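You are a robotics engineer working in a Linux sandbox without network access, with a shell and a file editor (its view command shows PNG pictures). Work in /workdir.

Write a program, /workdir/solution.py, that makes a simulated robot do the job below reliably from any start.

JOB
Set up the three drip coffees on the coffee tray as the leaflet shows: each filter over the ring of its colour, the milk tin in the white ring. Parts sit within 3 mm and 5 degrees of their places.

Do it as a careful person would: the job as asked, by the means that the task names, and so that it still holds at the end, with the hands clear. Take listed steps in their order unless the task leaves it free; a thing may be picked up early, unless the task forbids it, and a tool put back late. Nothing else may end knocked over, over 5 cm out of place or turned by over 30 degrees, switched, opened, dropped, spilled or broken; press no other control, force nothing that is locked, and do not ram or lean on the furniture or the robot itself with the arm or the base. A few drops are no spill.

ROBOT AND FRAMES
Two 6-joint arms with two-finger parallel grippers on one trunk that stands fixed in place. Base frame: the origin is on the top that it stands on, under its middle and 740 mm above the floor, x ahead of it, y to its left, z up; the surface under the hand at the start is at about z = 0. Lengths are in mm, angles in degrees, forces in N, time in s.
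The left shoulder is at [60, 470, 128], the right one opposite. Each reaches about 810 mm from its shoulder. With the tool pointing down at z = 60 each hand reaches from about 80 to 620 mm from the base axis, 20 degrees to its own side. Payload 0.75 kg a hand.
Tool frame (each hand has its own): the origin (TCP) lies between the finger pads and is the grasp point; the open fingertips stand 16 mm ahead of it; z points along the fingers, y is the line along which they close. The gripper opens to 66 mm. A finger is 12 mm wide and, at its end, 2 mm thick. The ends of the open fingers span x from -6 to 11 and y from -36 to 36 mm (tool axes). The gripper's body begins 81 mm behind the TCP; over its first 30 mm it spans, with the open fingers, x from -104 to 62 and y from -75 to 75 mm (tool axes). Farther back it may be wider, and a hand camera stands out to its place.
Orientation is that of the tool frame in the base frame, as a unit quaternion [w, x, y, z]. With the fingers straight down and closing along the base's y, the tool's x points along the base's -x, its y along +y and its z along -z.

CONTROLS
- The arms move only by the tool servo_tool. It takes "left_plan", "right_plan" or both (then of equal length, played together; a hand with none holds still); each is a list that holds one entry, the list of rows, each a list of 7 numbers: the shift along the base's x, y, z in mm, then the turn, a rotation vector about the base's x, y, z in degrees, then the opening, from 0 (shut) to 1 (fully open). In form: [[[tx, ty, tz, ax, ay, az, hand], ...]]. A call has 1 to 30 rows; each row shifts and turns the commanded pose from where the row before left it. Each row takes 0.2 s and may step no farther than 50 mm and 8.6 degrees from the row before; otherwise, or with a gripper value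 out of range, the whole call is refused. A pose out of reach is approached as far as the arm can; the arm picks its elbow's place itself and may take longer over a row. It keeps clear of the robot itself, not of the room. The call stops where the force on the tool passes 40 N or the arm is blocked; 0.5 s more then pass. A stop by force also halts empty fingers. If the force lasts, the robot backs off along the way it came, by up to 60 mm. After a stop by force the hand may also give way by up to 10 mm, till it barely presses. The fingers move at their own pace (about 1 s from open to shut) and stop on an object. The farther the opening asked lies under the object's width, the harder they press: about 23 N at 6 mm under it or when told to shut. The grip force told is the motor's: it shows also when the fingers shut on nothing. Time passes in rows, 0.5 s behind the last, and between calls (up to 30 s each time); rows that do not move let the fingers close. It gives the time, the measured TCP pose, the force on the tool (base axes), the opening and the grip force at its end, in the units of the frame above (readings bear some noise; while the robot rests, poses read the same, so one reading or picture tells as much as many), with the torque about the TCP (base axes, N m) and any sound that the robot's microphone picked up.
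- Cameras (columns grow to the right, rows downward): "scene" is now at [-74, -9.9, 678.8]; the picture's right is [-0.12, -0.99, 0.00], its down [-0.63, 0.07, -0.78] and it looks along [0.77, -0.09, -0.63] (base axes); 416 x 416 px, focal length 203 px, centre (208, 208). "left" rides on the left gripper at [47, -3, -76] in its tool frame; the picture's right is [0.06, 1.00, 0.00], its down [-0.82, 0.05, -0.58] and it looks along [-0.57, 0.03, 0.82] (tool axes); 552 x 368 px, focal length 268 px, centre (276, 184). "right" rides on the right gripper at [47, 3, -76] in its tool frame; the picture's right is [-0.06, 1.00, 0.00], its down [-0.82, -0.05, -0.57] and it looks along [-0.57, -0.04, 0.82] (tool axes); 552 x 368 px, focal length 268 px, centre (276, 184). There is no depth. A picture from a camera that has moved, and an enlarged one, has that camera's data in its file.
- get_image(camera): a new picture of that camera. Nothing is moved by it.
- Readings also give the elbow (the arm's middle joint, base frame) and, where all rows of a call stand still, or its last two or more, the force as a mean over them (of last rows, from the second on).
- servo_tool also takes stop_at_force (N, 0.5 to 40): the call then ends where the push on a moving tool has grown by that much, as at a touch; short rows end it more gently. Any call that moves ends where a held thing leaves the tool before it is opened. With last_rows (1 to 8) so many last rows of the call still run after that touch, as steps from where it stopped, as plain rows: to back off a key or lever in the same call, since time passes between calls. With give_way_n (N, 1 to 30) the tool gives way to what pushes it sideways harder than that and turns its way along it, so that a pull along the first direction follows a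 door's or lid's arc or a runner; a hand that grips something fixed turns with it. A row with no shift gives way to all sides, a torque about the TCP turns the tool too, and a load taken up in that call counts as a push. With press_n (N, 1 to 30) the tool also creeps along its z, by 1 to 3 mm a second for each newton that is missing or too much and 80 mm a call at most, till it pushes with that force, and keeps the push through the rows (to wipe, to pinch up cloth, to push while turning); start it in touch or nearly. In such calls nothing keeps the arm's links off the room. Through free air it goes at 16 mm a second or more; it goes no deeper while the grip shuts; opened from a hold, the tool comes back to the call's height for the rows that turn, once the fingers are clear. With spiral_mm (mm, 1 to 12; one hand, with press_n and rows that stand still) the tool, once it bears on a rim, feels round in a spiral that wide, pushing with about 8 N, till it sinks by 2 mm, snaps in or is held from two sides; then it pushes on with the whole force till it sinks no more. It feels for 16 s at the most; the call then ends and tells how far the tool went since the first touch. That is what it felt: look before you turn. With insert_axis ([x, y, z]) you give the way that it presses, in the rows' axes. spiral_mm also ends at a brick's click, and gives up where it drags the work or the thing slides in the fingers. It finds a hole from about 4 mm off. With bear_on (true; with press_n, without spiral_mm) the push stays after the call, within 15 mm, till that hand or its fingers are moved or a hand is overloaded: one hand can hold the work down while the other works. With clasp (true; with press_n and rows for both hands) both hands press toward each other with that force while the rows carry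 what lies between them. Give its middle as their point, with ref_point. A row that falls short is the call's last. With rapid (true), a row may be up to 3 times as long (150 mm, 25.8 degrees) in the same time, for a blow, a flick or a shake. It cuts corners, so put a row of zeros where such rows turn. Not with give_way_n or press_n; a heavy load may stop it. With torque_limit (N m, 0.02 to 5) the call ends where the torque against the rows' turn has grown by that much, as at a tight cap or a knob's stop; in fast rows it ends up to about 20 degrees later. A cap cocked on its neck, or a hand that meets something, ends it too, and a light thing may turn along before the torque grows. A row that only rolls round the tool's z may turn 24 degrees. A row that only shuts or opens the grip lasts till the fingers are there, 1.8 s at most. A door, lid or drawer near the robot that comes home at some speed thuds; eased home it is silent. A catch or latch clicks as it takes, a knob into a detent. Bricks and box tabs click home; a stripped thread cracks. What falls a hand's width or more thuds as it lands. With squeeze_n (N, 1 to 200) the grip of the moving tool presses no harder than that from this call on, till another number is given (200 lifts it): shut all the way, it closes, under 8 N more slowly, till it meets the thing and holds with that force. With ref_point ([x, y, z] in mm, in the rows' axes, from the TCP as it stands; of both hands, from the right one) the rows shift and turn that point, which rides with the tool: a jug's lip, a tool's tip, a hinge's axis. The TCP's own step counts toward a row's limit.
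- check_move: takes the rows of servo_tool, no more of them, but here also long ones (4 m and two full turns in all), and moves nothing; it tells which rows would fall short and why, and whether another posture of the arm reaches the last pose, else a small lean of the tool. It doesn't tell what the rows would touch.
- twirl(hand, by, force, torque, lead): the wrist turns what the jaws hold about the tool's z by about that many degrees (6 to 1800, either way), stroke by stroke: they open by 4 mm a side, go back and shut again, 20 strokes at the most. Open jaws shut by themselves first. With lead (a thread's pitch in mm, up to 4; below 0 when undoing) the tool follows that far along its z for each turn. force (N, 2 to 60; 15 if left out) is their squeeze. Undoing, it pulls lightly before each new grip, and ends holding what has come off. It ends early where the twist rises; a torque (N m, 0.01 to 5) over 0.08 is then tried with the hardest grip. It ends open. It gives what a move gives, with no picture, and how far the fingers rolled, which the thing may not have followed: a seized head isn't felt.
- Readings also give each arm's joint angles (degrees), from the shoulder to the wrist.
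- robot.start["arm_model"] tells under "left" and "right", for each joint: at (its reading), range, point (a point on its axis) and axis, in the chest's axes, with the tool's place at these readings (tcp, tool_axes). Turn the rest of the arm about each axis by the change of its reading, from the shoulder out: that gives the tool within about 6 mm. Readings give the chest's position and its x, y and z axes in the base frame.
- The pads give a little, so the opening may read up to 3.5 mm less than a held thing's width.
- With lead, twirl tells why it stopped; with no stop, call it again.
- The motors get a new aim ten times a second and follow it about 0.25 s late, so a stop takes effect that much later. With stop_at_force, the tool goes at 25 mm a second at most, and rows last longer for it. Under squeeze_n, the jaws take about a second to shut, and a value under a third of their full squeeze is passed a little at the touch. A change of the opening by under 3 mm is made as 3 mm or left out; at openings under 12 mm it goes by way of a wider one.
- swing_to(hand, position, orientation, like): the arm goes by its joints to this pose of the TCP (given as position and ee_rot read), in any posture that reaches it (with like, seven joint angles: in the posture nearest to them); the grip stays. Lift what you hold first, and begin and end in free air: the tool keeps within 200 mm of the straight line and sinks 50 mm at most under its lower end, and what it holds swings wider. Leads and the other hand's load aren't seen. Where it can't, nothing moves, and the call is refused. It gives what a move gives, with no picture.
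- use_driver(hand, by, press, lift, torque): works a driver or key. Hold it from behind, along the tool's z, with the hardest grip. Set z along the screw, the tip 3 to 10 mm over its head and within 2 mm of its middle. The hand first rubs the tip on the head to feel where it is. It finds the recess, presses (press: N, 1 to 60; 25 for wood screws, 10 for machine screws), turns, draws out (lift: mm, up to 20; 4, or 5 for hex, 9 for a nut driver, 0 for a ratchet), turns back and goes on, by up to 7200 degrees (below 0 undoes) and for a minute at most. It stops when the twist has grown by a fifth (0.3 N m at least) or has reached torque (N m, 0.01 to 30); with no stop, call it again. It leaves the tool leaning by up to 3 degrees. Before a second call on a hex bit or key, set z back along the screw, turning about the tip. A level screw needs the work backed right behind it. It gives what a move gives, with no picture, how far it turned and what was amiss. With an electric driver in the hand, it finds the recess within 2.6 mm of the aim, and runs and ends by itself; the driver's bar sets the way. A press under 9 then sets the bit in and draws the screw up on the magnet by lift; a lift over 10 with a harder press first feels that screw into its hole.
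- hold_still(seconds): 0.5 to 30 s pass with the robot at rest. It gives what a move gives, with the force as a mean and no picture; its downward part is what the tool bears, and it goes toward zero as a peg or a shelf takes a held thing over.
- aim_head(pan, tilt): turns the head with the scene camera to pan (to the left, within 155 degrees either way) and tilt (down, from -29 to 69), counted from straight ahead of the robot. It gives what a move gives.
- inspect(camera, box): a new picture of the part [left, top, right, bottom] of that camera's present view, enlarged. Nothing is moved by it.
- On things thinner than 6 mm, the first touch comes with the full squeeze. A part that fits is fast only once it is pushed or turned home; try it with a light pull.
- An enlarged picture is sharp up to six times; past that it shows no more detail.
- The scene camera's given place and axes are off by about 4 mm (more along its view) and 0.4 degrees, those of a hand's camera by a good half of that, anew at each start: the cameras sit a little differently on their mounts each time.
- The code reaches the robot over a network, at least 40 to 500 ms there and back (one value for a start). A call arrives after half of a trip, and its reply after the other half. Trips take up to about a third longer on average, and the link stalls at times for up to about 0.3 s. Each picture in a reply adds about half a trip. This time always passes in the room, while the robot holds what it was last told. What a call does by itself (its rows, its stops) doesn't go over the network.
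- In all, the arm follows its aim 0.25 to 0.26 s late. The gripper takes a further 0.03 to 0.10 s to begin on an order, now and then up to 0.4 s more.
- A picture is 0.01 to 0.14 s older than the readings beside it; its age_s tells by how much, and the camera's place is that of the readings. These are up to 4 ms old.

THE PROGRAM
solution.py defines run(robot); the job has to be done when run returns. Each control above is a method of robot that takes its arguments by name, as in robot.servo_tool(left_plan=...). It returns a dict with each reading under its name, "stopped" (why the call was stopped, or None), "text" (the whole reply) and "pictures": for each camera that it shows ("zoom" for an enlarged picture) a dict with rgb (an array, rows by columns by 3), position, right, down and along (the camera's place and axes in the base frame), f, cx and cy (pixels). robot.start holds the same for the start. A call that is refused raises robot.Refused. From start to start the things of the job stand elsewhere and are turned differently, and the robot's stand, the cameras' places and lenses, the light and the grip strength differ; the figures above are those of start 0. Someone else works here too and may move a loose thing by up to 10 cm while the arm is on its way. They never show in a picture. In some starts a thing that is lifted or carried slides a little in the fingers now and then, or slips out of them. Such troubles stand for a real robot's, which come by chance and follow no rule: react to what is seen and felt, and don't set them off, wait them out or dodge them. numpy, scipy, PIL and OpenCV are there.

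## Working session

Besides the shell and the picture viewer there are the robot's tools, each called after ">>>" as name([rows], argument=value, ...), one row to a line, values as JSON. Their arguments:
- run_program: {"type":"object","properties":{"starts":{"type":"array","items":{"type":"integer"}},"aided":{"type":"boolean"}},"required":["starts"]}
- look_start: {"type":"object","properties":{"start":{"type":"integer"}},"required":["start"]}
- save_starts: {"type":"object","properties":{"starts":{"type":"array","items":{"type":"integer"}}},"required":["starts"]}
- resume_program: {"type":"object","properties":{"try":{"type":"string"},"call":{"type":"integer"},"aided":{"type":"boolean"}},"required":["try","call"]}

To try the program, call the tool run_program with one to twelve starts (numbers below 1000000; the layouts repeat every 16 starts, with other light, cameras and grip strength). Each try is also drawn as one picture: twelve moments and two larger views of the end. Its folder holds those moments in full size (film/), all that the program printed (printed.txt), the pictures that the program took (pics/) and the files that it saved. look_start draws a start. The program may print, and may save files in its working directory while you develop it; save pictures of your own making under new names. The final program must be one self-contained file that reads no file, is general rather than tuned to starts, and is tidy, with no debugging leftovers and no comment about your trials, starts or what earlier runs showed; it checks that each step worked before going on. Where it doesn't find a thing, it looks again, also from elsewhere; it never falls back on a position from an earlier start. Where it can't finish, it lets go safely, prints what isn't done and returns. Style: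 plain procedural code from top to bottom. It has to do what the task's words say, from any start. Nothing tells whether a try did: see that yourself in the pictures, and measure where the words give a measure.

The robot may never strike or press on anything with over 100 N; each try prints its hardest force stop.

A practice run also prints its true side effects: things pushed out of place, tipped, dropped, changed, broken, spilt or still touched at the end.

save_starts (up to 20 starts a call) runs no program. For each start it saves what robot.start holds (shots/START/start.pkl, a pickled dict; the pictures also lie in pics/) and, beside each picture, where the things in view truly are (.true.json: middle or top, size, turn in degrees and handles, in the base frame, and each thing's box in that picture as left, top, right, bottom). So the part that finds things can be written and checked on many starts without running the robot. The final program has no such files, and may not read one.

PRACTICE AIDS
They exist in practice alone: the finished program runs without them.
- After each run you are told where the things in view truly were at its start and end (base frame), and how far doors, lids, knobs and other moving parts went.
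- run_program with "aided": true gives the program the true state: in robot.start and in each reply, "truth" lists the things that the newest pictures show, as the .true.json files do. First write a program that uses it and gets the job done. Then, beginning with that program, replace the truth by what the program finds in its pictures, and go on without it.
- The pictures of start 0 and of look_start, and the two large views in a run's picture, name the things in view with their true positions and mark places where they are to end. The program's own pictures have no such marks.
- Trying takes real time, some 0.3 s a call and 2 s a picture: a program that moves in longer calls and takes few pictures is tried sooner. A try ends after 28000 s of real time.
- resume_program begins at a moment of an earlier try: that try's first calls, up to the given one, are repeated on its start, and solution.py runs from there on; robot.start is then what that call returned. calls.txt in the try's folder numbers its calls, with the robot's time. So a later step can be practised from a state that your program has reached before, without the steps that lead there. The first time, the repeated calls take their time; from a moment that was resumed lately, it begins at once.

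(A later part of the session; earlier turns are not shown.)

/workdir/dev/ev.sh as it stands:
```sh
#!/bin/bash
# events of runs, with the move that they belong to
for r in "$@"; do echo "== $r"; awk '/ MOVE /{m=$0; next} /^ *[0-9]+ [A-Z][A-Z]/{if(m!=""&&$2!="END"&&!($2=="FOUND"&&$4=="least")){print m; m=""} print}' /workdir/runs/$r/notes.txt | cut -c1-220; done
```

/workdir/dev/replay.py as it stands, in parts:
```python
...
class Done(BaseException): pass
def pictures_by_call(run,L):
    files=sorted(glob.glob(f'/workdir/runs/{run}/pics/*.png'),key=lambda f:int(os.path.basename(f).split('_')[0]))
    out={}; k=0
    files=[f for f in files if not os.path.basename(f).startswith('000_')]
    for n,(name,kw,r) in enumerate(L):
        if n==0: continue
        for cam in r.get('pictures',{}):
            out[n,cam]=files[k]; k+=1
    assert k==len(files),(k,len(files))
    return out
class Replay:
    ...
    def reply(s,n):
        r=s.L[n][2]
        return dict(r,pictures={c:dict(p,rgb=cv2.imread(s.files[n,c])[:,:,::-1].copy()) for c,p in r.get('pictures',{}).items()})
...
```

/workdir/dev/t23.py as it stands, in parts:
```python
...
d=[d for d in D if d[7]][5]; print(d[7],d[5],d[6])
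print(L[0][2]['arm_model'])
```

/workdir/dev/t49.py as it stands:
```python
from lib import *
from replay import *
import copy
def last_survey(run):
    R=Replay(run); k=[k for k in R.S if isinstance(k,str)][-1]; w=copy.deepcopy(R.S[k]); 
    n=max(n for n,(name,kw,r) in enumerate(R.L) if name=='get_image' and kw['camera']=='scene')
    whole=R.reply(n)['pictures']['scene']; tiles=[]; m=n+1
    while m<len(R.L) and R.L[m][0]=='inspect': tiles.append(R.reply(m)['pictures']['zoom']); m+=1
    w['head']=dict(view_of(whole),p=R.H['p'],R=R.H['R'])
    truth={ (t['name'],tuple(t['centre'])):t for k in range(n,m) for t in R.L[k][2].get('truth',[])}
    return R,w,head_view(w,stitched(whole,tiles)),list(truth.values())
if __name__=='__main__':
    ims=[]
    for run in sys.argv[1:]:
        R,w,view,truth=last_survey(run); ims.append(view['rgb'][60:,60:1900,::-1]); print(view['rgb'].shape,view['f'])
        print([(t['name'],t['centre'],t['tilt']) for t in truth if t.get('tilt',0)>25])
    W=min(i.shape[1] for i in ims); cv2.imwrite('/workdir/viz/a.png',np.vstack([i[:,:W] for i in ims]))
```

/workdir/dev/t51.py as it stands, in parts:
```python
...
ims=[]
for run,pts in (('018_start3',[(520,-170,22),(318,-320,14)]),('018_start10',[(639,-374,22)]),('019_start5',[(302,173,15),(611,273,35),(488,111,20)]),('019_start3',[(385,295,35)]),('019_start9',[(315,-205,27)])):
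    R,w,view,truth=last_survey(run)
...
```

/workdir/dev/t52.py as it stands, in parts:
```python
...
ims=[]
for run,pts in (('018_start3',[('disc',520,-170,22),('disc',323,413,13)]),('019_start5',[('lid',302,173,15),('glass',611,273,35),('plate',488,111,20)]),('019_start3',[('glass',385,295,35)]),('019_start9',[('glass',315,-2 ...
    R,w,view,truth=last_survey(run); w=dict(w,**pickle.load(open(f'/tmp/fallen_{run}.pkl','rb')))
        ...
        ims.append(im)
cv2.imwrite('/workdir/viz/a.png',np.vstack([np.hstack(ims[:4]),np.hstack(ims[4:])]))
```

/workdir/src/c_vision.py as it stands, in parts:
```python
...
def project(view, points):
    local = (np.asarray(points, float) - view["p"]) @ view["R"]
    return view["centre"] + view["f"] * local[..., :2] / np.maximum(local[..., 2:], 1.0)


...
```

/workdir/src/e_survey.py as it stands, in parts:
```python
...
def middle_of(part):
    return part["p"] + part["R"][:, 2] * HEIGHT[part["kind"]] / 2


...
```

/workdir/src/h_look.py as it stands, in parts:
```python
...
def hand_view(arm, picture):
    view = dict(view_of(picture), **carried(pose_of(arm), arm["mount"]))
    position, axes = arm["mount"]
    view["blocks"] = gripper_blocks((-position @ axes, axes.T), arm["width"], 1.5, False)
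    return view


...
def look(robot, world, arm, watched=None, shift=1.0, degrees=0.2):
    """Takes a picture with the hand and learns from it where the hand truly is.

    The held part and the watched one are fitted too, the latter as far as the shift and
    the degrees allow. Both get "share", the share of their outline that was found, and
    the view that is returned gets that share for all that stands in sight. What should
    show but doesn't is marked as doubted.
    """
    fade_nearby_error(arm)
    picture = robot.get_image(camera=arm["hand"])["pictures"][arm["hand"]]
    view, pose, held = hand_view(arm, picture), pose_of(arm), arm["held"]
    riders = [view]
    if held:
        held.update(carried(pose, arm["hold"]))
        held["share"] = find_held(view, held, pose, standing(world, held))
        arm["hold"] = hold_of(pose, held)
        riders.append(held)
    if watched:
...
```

```bash
cd /workdir; dev/ev.sh 020_start{100..111} | cut -c1-200
```

```text
== 020_start100
 15 FOUND 16 least 0.65
305 MOVE t568 chamber:gold [ 397. -230.    8.] -> gold right lean 24 take -60 put 15 cost 5
327 REDO off [ 0.5 -0.1] dz -0.3 tilt 0.4 yaw -11.2 is turned
514 MOVE t913 lid:red [658. 105.   8.] -> red left lean 48 take 0 put 0 cost 14
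543 RESURVEY
564 END cpu 65
== 020_start101
 13 FOUND 16 least 0.59
451 MOVE t853 lid:red [661. 159.   8.] -> red left lean 40 take 0 put 0 cost 8
474 RESURVEY
487 END cpu 48
== 020_start102
 15 FOUND 16 least 0.65
119 MOVE t219 glass: [611. 230.   8.] -> gold left lean 19 take 0 put 0 cost 1
123 AGAIN glass: 0.55>0.55 [0. 0. 0.] [0. 0. 0.]
384 MOVE t659 disc: [ 590. -281.    8.] -> red right lean 14 take 0 put 0 cost 1
388 AGAIN disc: 0.05>0.05 [0. 0. 0.] [0. 0. 0.]
388 FORGET disc: [ 590.  -280.9    8. ]
388 TROUBLE it isn't where it was
388 RESURVEY
408 FOUND [('disc:', [543.0, -310.0, 8.0], [-0.0, 0.0, 1.0], np.float64(0.94))]
494 MOVE t827 lid:red [683.  67.   4.] -> red left lean 60 take 0 put 0 cost 26
521 RESURVEY
542 END cpu 67
== 020_start103
 15 FOUND 16 least 0.64
 82 MOVE t145 tin: [376. 324.   8.] -> white left lean 28 take 0 put 0 cost 3
106 AGAIN tin: 0.55>0.68 [0.2 0.1 0.3] [-0.3 -0.6  0. ]
130 MOVE t227 glass: [467. 241.   8.] -> gold left lean 19 take 0 put 0 cost 1
153 AGAIN glass: 0.59>0.59 [0. 0. 0.] [0. 0. 0.]
434 MOVE t701 lid:gold [ 615. -446.    0.] -> gold right lean 32 take 0 put 0 cost 4
437 AGAIN lid:gold 0.60>0.81 [-1.3  0.5  1.4] [ 2.5 -1.7 -0.1]
457 MOVE t738 lid:red [635. 160.   8.] -> red left lean 40 take 0 put 0 cost 8
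486 RESURVEY
507 END cpu 56
== 020_start104
 15 FOUND 16 least 0.75
359 MOVE t732 disc: [660. 295.   8.] -> gold left lean 24 take 0 put 0 cost 4
374 STOPPED servo_tool stopped in row 13 (left hand): the held thing left the tool; the commanded pose is now the measured one
374 SOUND thud
375 FORGET disc: [647.  298.2 159.8]
377 TROUBLE it slipped out
377 RESURVEY
397 FOUND [('disc:', [651.0, 297.0, 8.0], [0.0, 0.0, 1.0], np.float64(0.81))]
518 MOVE t1006 lid:red [ 382. -250.    8.] -> red right lean 19 take 0 put 0 cost 1
542 RESURVEY
563 END cpu 72
== 020_start105
 13 FOUND 16 least 0.66
114 MOVE t218 glass: [ 382. -327.    8.] -> red right lean 8 take 0 put 0 cost 0
126 FORGET glass: [ 381.9 -326.3    8.2]
126 TROUBLE the fingers didn't close on it
126 RESURVEY
140 FOUND [('glass:', [402.0, -278.0, 8.0], [0.0, -0.0, 1.0], np.float64(0.74))]
278 MOVE t513 chamber:red [393. 211.   8.] -> red left lean 36 take -60 put -1 cost 8
304 REDO off [ 2.2 -0.4] dz -0.2 tilt 0.2 yaw 0.3 
487 MOVE t857 lid:red [662.  77.   6.] -> red left lean 56 take 0 put 0 cost 22
521 RESURVEY
536 END cpu 110
== 020_start106
 15 FOUND 16 least 0.67
498 MOVE t879 lid:red [653.  41.   8.] -> red left lean 52 take 0 put 0 cost 16
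522 RESURVEY
543 END cpu 73
== 020_start107
 13 FOUND 16 least 0.57
 37 MOVE t77 plate:gold [484. -28.  22.] -> [486. 235.   8.] left lean 28 take -24 put 0 cost 12
 57 STOPPED servo_tool stopped in row 1 (left hand): the held thing left the tool; the commanded pose is now the measured one
 58 FORGET plate:gold [483.9 -28.9  39. ]
 60 TROUBLE it slipped out
 60 RESURVEY
 73 FOUND [('plate:gold', [484.0, -29.0, 22.0], [-0.0, -0.0, 1.0], np.float64(0.71))]
169 MOVE t363 tin: [372. 339.   8.] -> white left lean 32 take 0 put 0 cost 3
186 STOPPED servo_tool stopped in row 10 (left hand): the held thing left the tool; the commanded pose is now the measured one
187 FORGET tin: [371.6 340.4 105.5]
189 TROUBLE it slipped out
189 RESURVEY
201 FORGET glass: [358.  238.5   8. ]
201 FOUND [('glass:', [359.0, 228.0, 8.0], [0.0, -0.0, 1.0], np.float64(0.5))]
201 HANDSEARCH [('tin', None)]
203 FOUND []
205 FOUND []
207 FOUND [('tin:', [744.0, 389.0, 0.0], [0.0, -0.0, 1.0], np.float64(0.54))]
207 MOVE t433 chamber:red [400. 132.   8.] -> [594. 270.   8.] left lean 14 take 60 put -20 cost 14
209 DOUBT tin: [743.8 389.1   0. ]
209 TROUBLE things have moved
209 RESURVEY
221 FORGET tin: [743.8 389.1   0. ]
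221 FOUND []
221 HANDSEARCH [('tin', None)]
223 FOUND [('tin:', [776.0, 435.0, -0.0], [-0.0, -0.0, 1.0], np.float64(0.48))]
223 MOVE t465 tin: [776. 435.  -0.] -> white left lean 44 take 0 put 0 cost 10
225 AGAIN tin: 0.00>0.00 [0. 0. 0.] [0. 0. 0.]
225 FORGET tin: [775.9 435.3  -0. ]
225 TROUBLE it isn't where it was
225 RESURVEY
238 FOUND []
238 HANDSEARCH [('tin', None)]
240 FOUND [('tin:', [777.0, 481.0, 0.0], [0.0, 0.0, 1.0], np.float64(0.5))]
240 MOVE t502 tin: [777. 481.   0.] -> white left lean 44 take 0 put 0 cost 10
242 AGAIN tin: 0.00>0.00 [0. 0. 0.] [0. 0. 0.]
242 FORGET tin: [777.3 481.4   0. ]
242 TROUBLE it isn't where it was
242 RESURVEY
255 FOUND []
255 HANDSEARCH [('tin', None)]
257 FOUND [('tin:', [790.0, 415.0, -0.0], [-0.0, 0.0, 1.0], np.float64(0.47))]
257 MOVE t538 tin: [790. 415.  -0.] -> white left lean 48 take 0 put 0 cost 13
259 AGAIN tin: 0.00>0.00 [0. 0. 0.] [0. 0. 0.]
259 FORGET tin: [790.3 414.8  -0. ]
259 TROUBLE it isn't where it was
259 RESURVEY
272 FOUND []
272 HANDSEARCH [('tin', None)]
274 FOUND []
276 FOUND [('tin:', [914.0, 470.0, -0.0], [-0.0, -0.0, 1.0], np.float64(0.44))]
276 MOVE t579 glass: [ 377. -416.    8.] -> teal right lean 24 take 0 put 0 cost 2
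279 AGAIN glass: 0.59>0.59 [0. 0. 0.] [0. 0. 0.]
323 MOVE t676 glass: [ 397. -284.    8.] -> red right lean 8 take 0 put 0 cost 0
346 RESURVEY
359 FORGET tin: [913.5 470.4  -0. ]
359 FOUND []
359 HANDSEARCH [('tin', None)]
361 FOUND [('tin:', [1001.0, 375.0, -0.0], [-0.0, -0.0, 1.0], np.float64(0.51))]
362 END cpu 116
== 020_start108
 13 FOUND 16 least 0.61
156 MOVE t308 plate:gold [503. 144.   8.] -> gold left lean 14 take 0 put 0 cost 1
171 STOPPED servo_tool stopped in row 10 (left hand): the held thing left the tool; the commanded pose is now the measured one
172 FORGET plate:gold [506.3 145.5 107.9]
174 TROUBLE it slipped out
174 RESURVEY
188 FOUND [('plate:gold', [506.0, 149.0, 8.0], [-0.0, -0.0, 1.0], np.float64(0.72))]
259 MOVE t494 chamber:gold [ 402. -175.    8.] -> gold right lean 36 take -60 put 17 cost 8
285 REDO off [0.1 0. ] dz -0.1 tilt 0.2 yaw -4.8 
491 MOVE t918 lid:red [482. 247.   8.] -> red left lean 40 take -24 put 0 cost 8
517 RESURVEY
532 END cpu 65
== 020_start109
 15 FOUND 16 least 0.66
 88 MOVE t169 lid:teal [413. 195.   8.] -> [481. -73.  22.] left lean 36 take -36 put 0 cost 21
 91 DOUBT tin: [328.2 234.9   9.2]
 91 TROUBLE things have moved
 91 RESURVEY
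204 MOVE t368 glass: [604. 278.   8.] -> gold left lean 24 take 0 put 0 cost 2
208 AGAIN glass: 0.00>0.00 [0. 0. 0.] [0. 0. 0.]
208 FORGET glass: [603.9 278.4   8. ]
208 TROUBLE it isn't where it was
208 RESURVEY
228 FOUND [('glass:', [559.0, 236.0, 8.0], [0.0, 0.0, 1.0], np.float64(0.66))]
228 MOVE t390 glass: [559. 236.   8.] -> gold left lean 24 take 0 put 0 cost 2
230 AGAIN glass: 0.58>0.58 [0. 0. 0.] [0. 0. 0.]
547 MOVE t886 lid:red [667. 105.   6.] -> red left lean 56 take 0 put 0 cost 20
573 RESURVEY
594 END cpu 106
== 020_start110
 15 FOUND 16 least 0.68
 80 MOVE t145 lid:teal [515. 245.   8.] -> [495. -13.  22.] left lean 28 take 0 put 0 cost 17
 83 AGAIN lid:teal 0.12>0.12 [0. 0. 0.] [0. 0. 0.]
 83 FORGET lid:teal [515.3 244.8   8. ]
 83 TROUBLE it isn't where it was
 83 RESURVEY
 97 FOUND [('lid:teal', [567.0, 232.0, 8.0], [-0.0, -0.0, 1.0], np.float64(0.83))]
529 MOVE t870 lid:red [662.  57.   8.] -> red left lean 48 take -24 put 0 cost 23
553 RESURVEY
568 END cpu 67
== 020_start111
 15 FOUND 16 least 0.56
 39 MOVE t82 tin: [331. 325.   7.] -> white left lean 28 take 12 put 0 cost 3
 51 STOPPED servo_tool stopped in row 9 (left hand): the held thing left the tool; the commanded pose is now the measured one
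 52 FORGET tin: [327.5 323.3  91. ]
 54 TROUBLE it slipped out
 54 RESURVEY
 74 FORGET glass: [441.  237.9   8. ]
 74 FOUND [('glass:', [398.0, 309.0, 8.0], [0.0, 0.0, 1.0], np.float64(0.59))]
 74 HANDSEARCH [('tin', None)]
 76 FOUND []
 78 FOUND []
 80 FOUND []
 82 FOUND []
 90 FOUND [('tin:', [782.0, -29.0, -0.0], [0.0, -0.0, 1.0], np.float64(0.56))]
161 MOVE t341 lid:red [673.  63.   5.] -> [629. 137.  12.] left lean 60 take 0 put 12 cost 31
182 RESURVEY
203 FORGET tin: [782.4 -29.1  -0. ]
203 FOUND []
203 HANDSEARCH [('tin', None)]
205 FOUND [('tin:', [929.0, 72.0, -0.0], [-0.0, 0.0, 1.0], np.float64(0.53))]
206 END cpu 62
```

View /workdir/runs/020_start107/film.png

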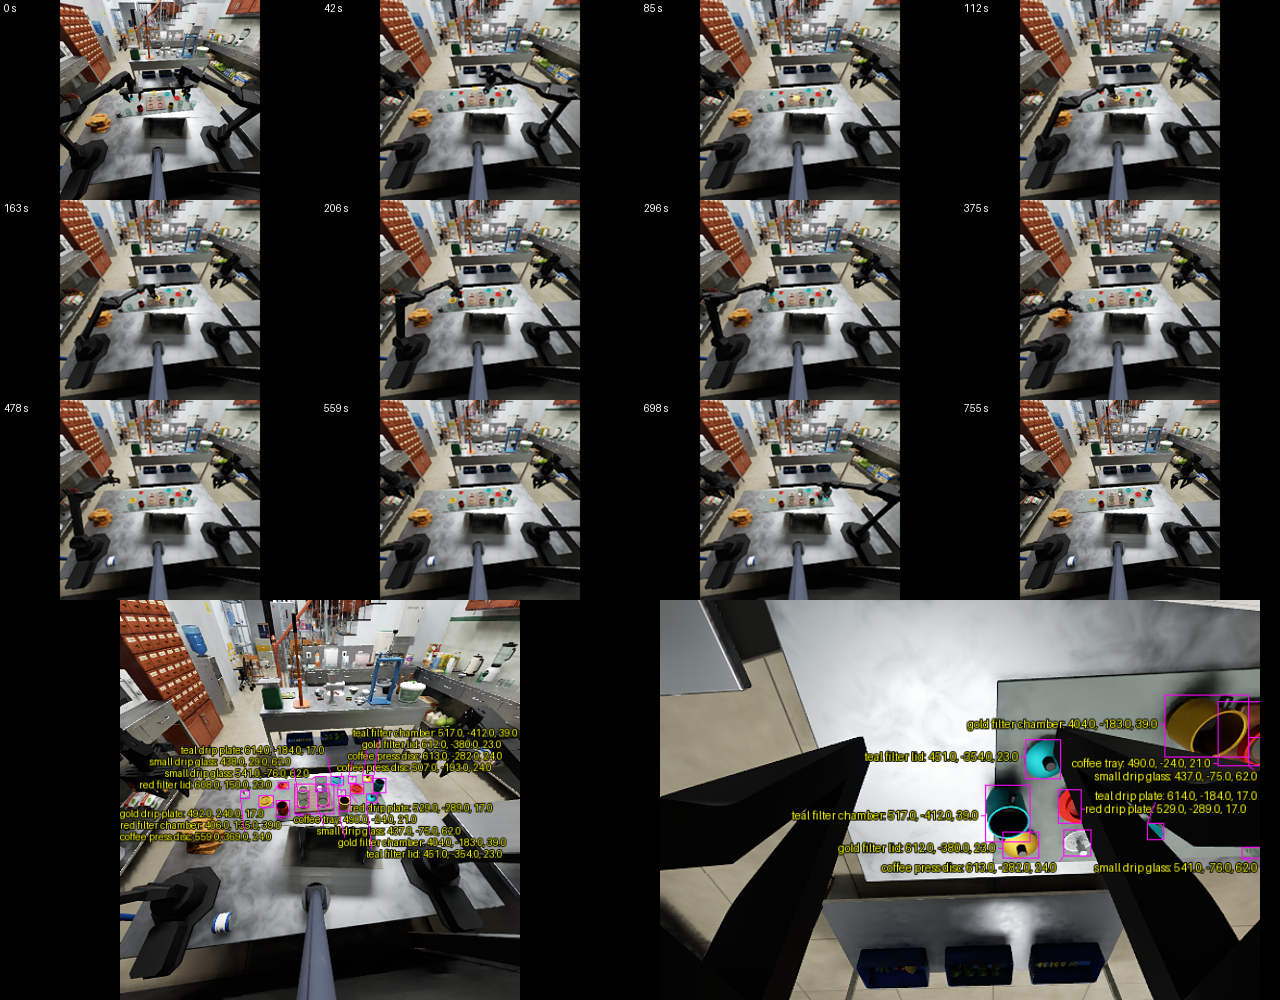

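View /workdir/runs/020_start111/film.png

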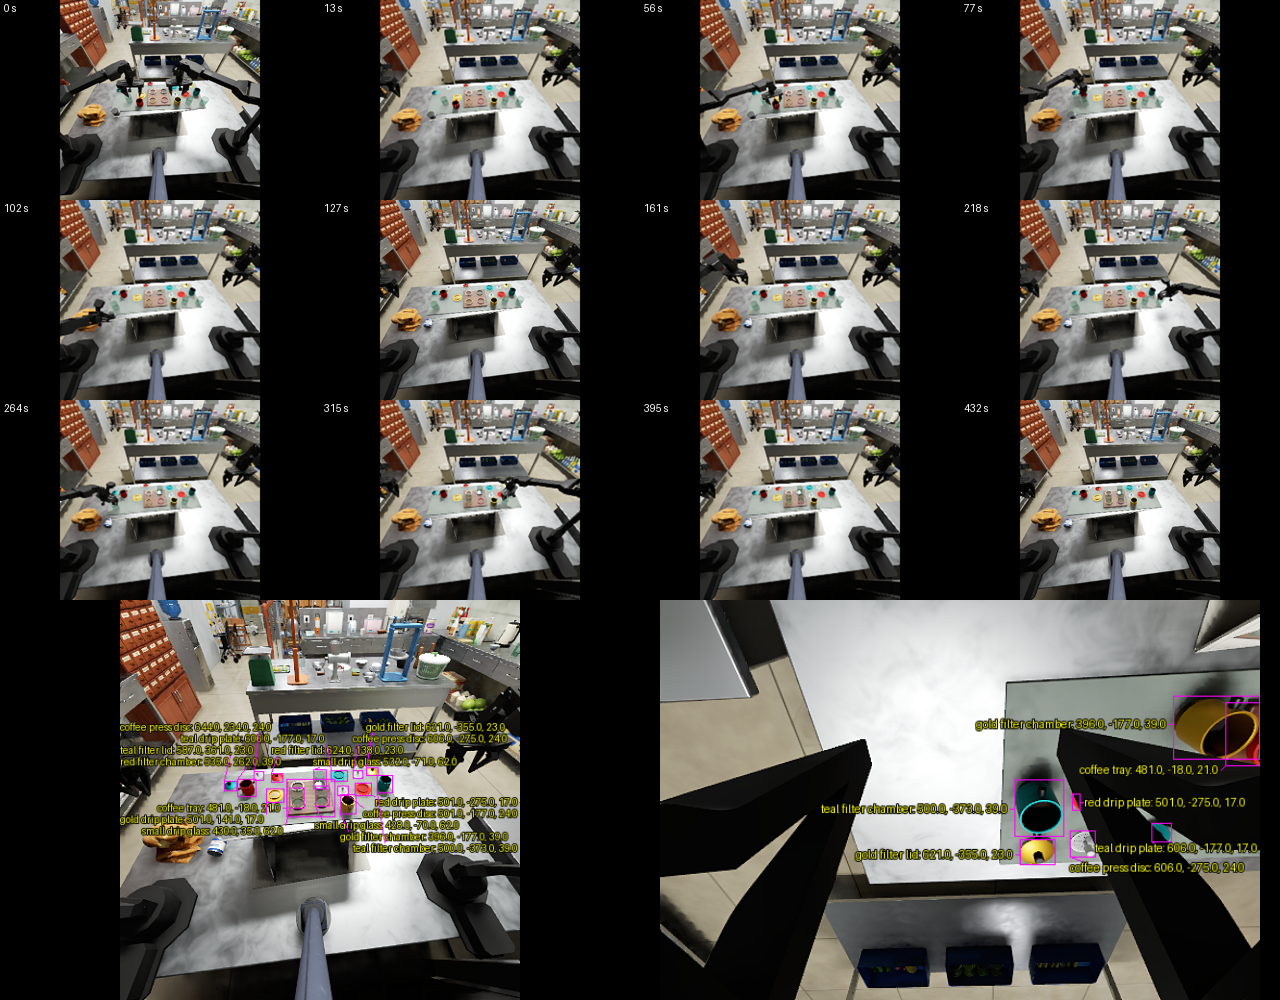

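```bash
cd /workdir/dev; cat replay.py; cat > t53.py <<'EOF'
from lib import *
from replay import *
ims=[]
for run in sys.argv[1:]:
    R=Replay(run)
    ns=[n for n,(name,kw,r) in enumerate(R.L) if name=='get_image' and kw['camera']=='scene']
    a=R.reply(ns[0])['pictures']['scene']['rgb'].astype(np.float32); b=R.reply(ns[-1])['pictures']['scene']['rgb'].astype(np.float32)
    d=np.linalg.norm(cv2.GaussianBlur(a-b,(0,0),0.8),axis=2)
    print(run,ns,np.median(d),np.median(b/(a+1)))
    for n,(name,kw,r) in enumerate(R.L):
        for t in r.get('truth',[]):
            if t.get('tilt',0)>30 and n>=ns[-1] and 'shirt' not in t['name'] and n<ns[-1]+2: print(n,t['name'],t['centre'],t['tilt'],t['yaw'])
    ims.append(np.hstack([b[100:380,:,::-1],np.repeat(np.clip(d*6,0,255)[100:380,:,None],3,2)]).astype(np.uint8))
cv2.imwrite('/workdir/viz/a.png',cv2.resize(np.vstack(ims),None,fx=1.5,fy=1.5,interpolation=cv2.INTER_CUBIC))
print(R.start['arm_model']['left'])
EOF
python3 t53.py 020_start107 020_start111 019_start9
```

```text
# from replay import *; G=load(run); R=Replay(run); G['run'](R)   (uses the run's own solution.py)
import pickle,glob,os,cv2,numpy as np
class Done(BaseException): pass
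def pictures_by_call(run,L):
    files=sorted(glob.glob(f'/workdir/runs/{run}/pics/*.png'),key=lambda f:int(os.path.basename(f).split('_')[0]))
    out={}; k=0
    files=[f for f in files if not os.path.basename(f).startswith('000_')]
    for n,(name,kw,r) in enumerate(L):
        if n==0: continue
        for cam in r.get('pictures',{}):
            out[n,cam]=files[k]; k+=1
    assert k==len(files),(k,len(files))
    return out
class Replay:
    class Refused(Exception): pass
    def __init__(s,run,stop=None):
        s.L,s.S,s.H=pickle.load(open(f'/workdir/runs/{run}/log.pkl','rb')); s.n=0; s.stop=stop
        s.files=pictures_by_call(run,s.L); s.start=s.L[0][2]
    def reply(s,n):
        r=s.L[n][2]
        return dict(r,pictures={c:dict(p,rgb=cv2.imread(s.files[n,c])[:,:,::-1].copy()) for c,p in r.get('pictures',{}).items()})
    def __getattr__(s,name):
        def g(**kw):
            s.n+=1
            if s.stop and s.n>s.stop or s.n>=len(s.L): raise Done()
            assert s.L[s.n][0]==name,(s.n,name,s.L[s.n][0])
            return s.reply(s.n)
        return g
def load(run):
    G={'__name__':'sol'}; exec(compile(open(f'/workdir/runs/{run}/solution.py').read(),'sol','exec'),G); return G
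020_start107 [5, 63, 191, 211, 228, 245, 262, 349] 1.3463049 0.9906977
020_start111 [5, 56, 185] 1.8410225 0.9859155
019_start9 [5, 269] 3.4016757 0.97512436
269 small drip glass [208.0, -425.0, 27.0] 87 83.0
269 red filter chamber [311.0, 248.0, 29.0] 90 48.0
269 small drip glass [315.0, -205.0, 27.0] 87 0.0
269 small drip glass [604.0, 273.0, 35.0] 87 25.0
269 teal filter chamber [552.0, -529.0, 32.0] 71 -114.0
269 small milk tin [427.0, 330.0, 33.0] 90 111.0
270 small drip glass [208.0, -425.0, 27.0] 87 83.0
270 red filter chamber [311.0, 248.0, 29.0] 90 48.0
270 small drip glass [315.0, -205.0, 27.0] 87 0.0
270 small drip glass [604.0, 273.0, 35.0] 87 25.0
270 teal filter chamber [552.0, -529.0, 32.0] 71 -114.0
270 small milk tin [427.0, 330.0, 33.0] 90 111.0
{'at': [54.32, 29.2, 0.0, 49.69, 0.03, 102.46, 53.8], 'range': [[-175.0, 175.0], [-104.0, 70.0], [0.0, 0.0], [2.0, 178.0], [-175.0, 175.0], [-105.0, 126.0], [-175.0, 175.0]], 'point': [[60.0, 470.0, -48.0], [60.0, 470.0, 0.0], [60.0, 470.0, 0.0], [175.7, 308.9, 232.9], [290.2, 149.5, 271.4], [347.4, 69.8, 290.7], [345.9, 71.7, 185.9]], 'axis': [[0.0, 0.0, -1.0], [0.8123, 0.5833, 0.0], [0.0, 0.0, 0.0], [0.8123, 0.5833, 0.0], [-0.5723, 0.7971, -0.1927], [0.8124, 0.5832, -0.0006], [0.0142, -0.0188, 0.9997]], 'slides': [False, False, False, False, False, False, False], 'tcp': [344.6, 73.5, 91.0], 'tool_axes': [[-0.9999, 0.0084, 0.0136], [0.0086, 0.9998, 0.0187], [-0.0134, 0.0188, -0.9997]]}
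```

View /workdir/viz/a.png

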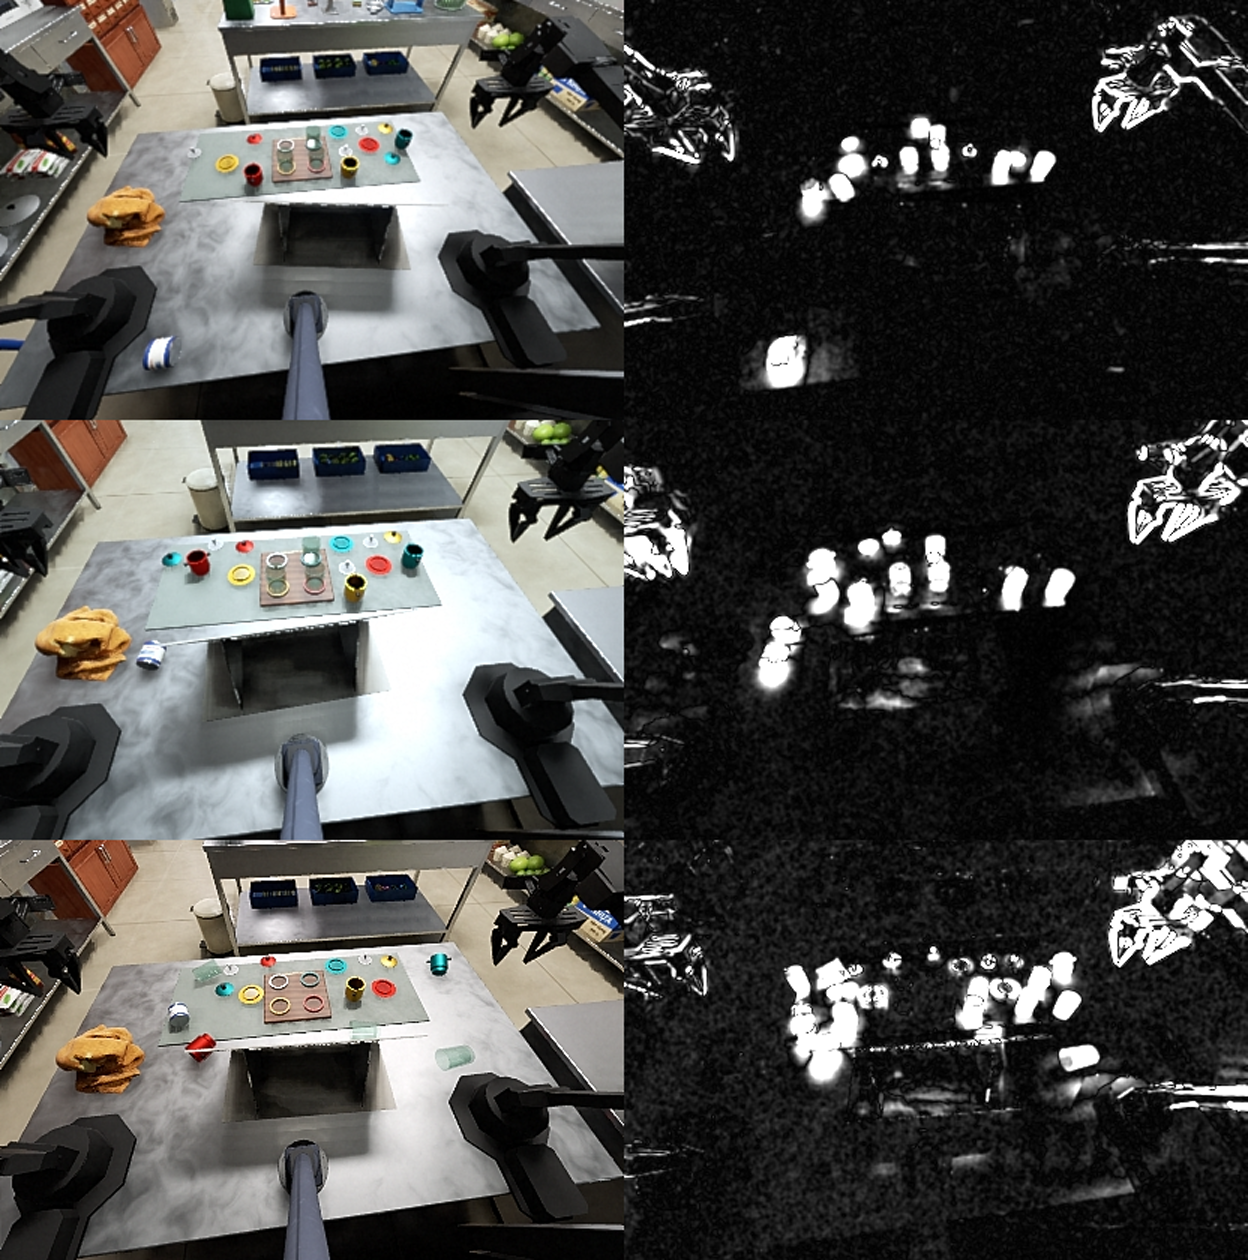

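```bash
cd /workdir/dev; cat > t54.py <<'EOF'
from t49 import *
ims=[]
for run in ['020_start111','019_start9','019_start3','019_start5','018_start3','018_start5','018_start9','018_start10']:
    R,w,view,truth=last_survey(run)
    for t in truth:
        if 'tin' in t['name'].split():
            u=project(view,np.array(t['centre'])).astype(int); print(run,t['centre'],t['tilt'],t['yaw'],u)
            ims.append(cv2.resize(cv2.getRectSubPix(view['rgb'],(150,150),tuple(map(float,u)))[:,:,::-1],(300,300),interpolation=cv2.INTER_CUBIC)); break
# hand views
for run in ['020_start100','020_start101','020_start107','020_start111']:
    R=Replay(run)
    for n,s in R.S.items():
        if isinstance(n,int) and s[2] is not None and s[2]['kind']=='tin':
            v=hand_view(s[1],R.reply(n)['pictures'][s[1]['hand']]); u=project(v,middle_of(s[2]))
            ims.append(cv2.resize(cv2.getRectSubPix(v['rgb'],(150,150),tuple(map(float,u)))[:,:,::-1],(300,300),interpolation=cv2.INTER_CUBIC)); break
while len(ims)%4: ims.append(ims[0]*0)
cv2.imwrite('/workdir/viz/a.png',np.vstack([np.hstack(ims[i:i+4]) for i in range(0,len(ims),4)]))
EOF
python3 t54.py; cd ..; grep -h -B1 -A8 "left the tool" runs/01[347]*/notes.txt | grep -E "left the tool|FOUND|FORGET" | cut -c1-150
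```

```text
019_start9 [427.0, 330.0, 33.0] 90 111.0 [506 419]
019_start3 [252.0, 442.0, 28.0] 83 45.0 [303 740]
019_start5 [482.0, 268.0, 33.0] 90 -73.0 [592 355]
018_start10 [601.0, 279.0, 34.0] 0 137.0 [575 238]
 73 STOPPED servo_tool stopped in row 12 (right hand): the held thing left the tool; the commanded pose is now the measured one
412 STOPPED servo_tool stopped in row 9 (right hand): the held thing left the tool; the commanded pose is now the measured one
348 STOPPED servo_tool stopped in row 11 (right hand): the held thing left the tool; the commanded pose is now the measured one
355 STOPPED servo_tool stopped in row 10 (left hand): the held thing left the tool; the commanded pose is now the measured one
356 FORGET chamber:red [386.3 137.8 118.2]
378 FOUND []
380 FOUND []
```

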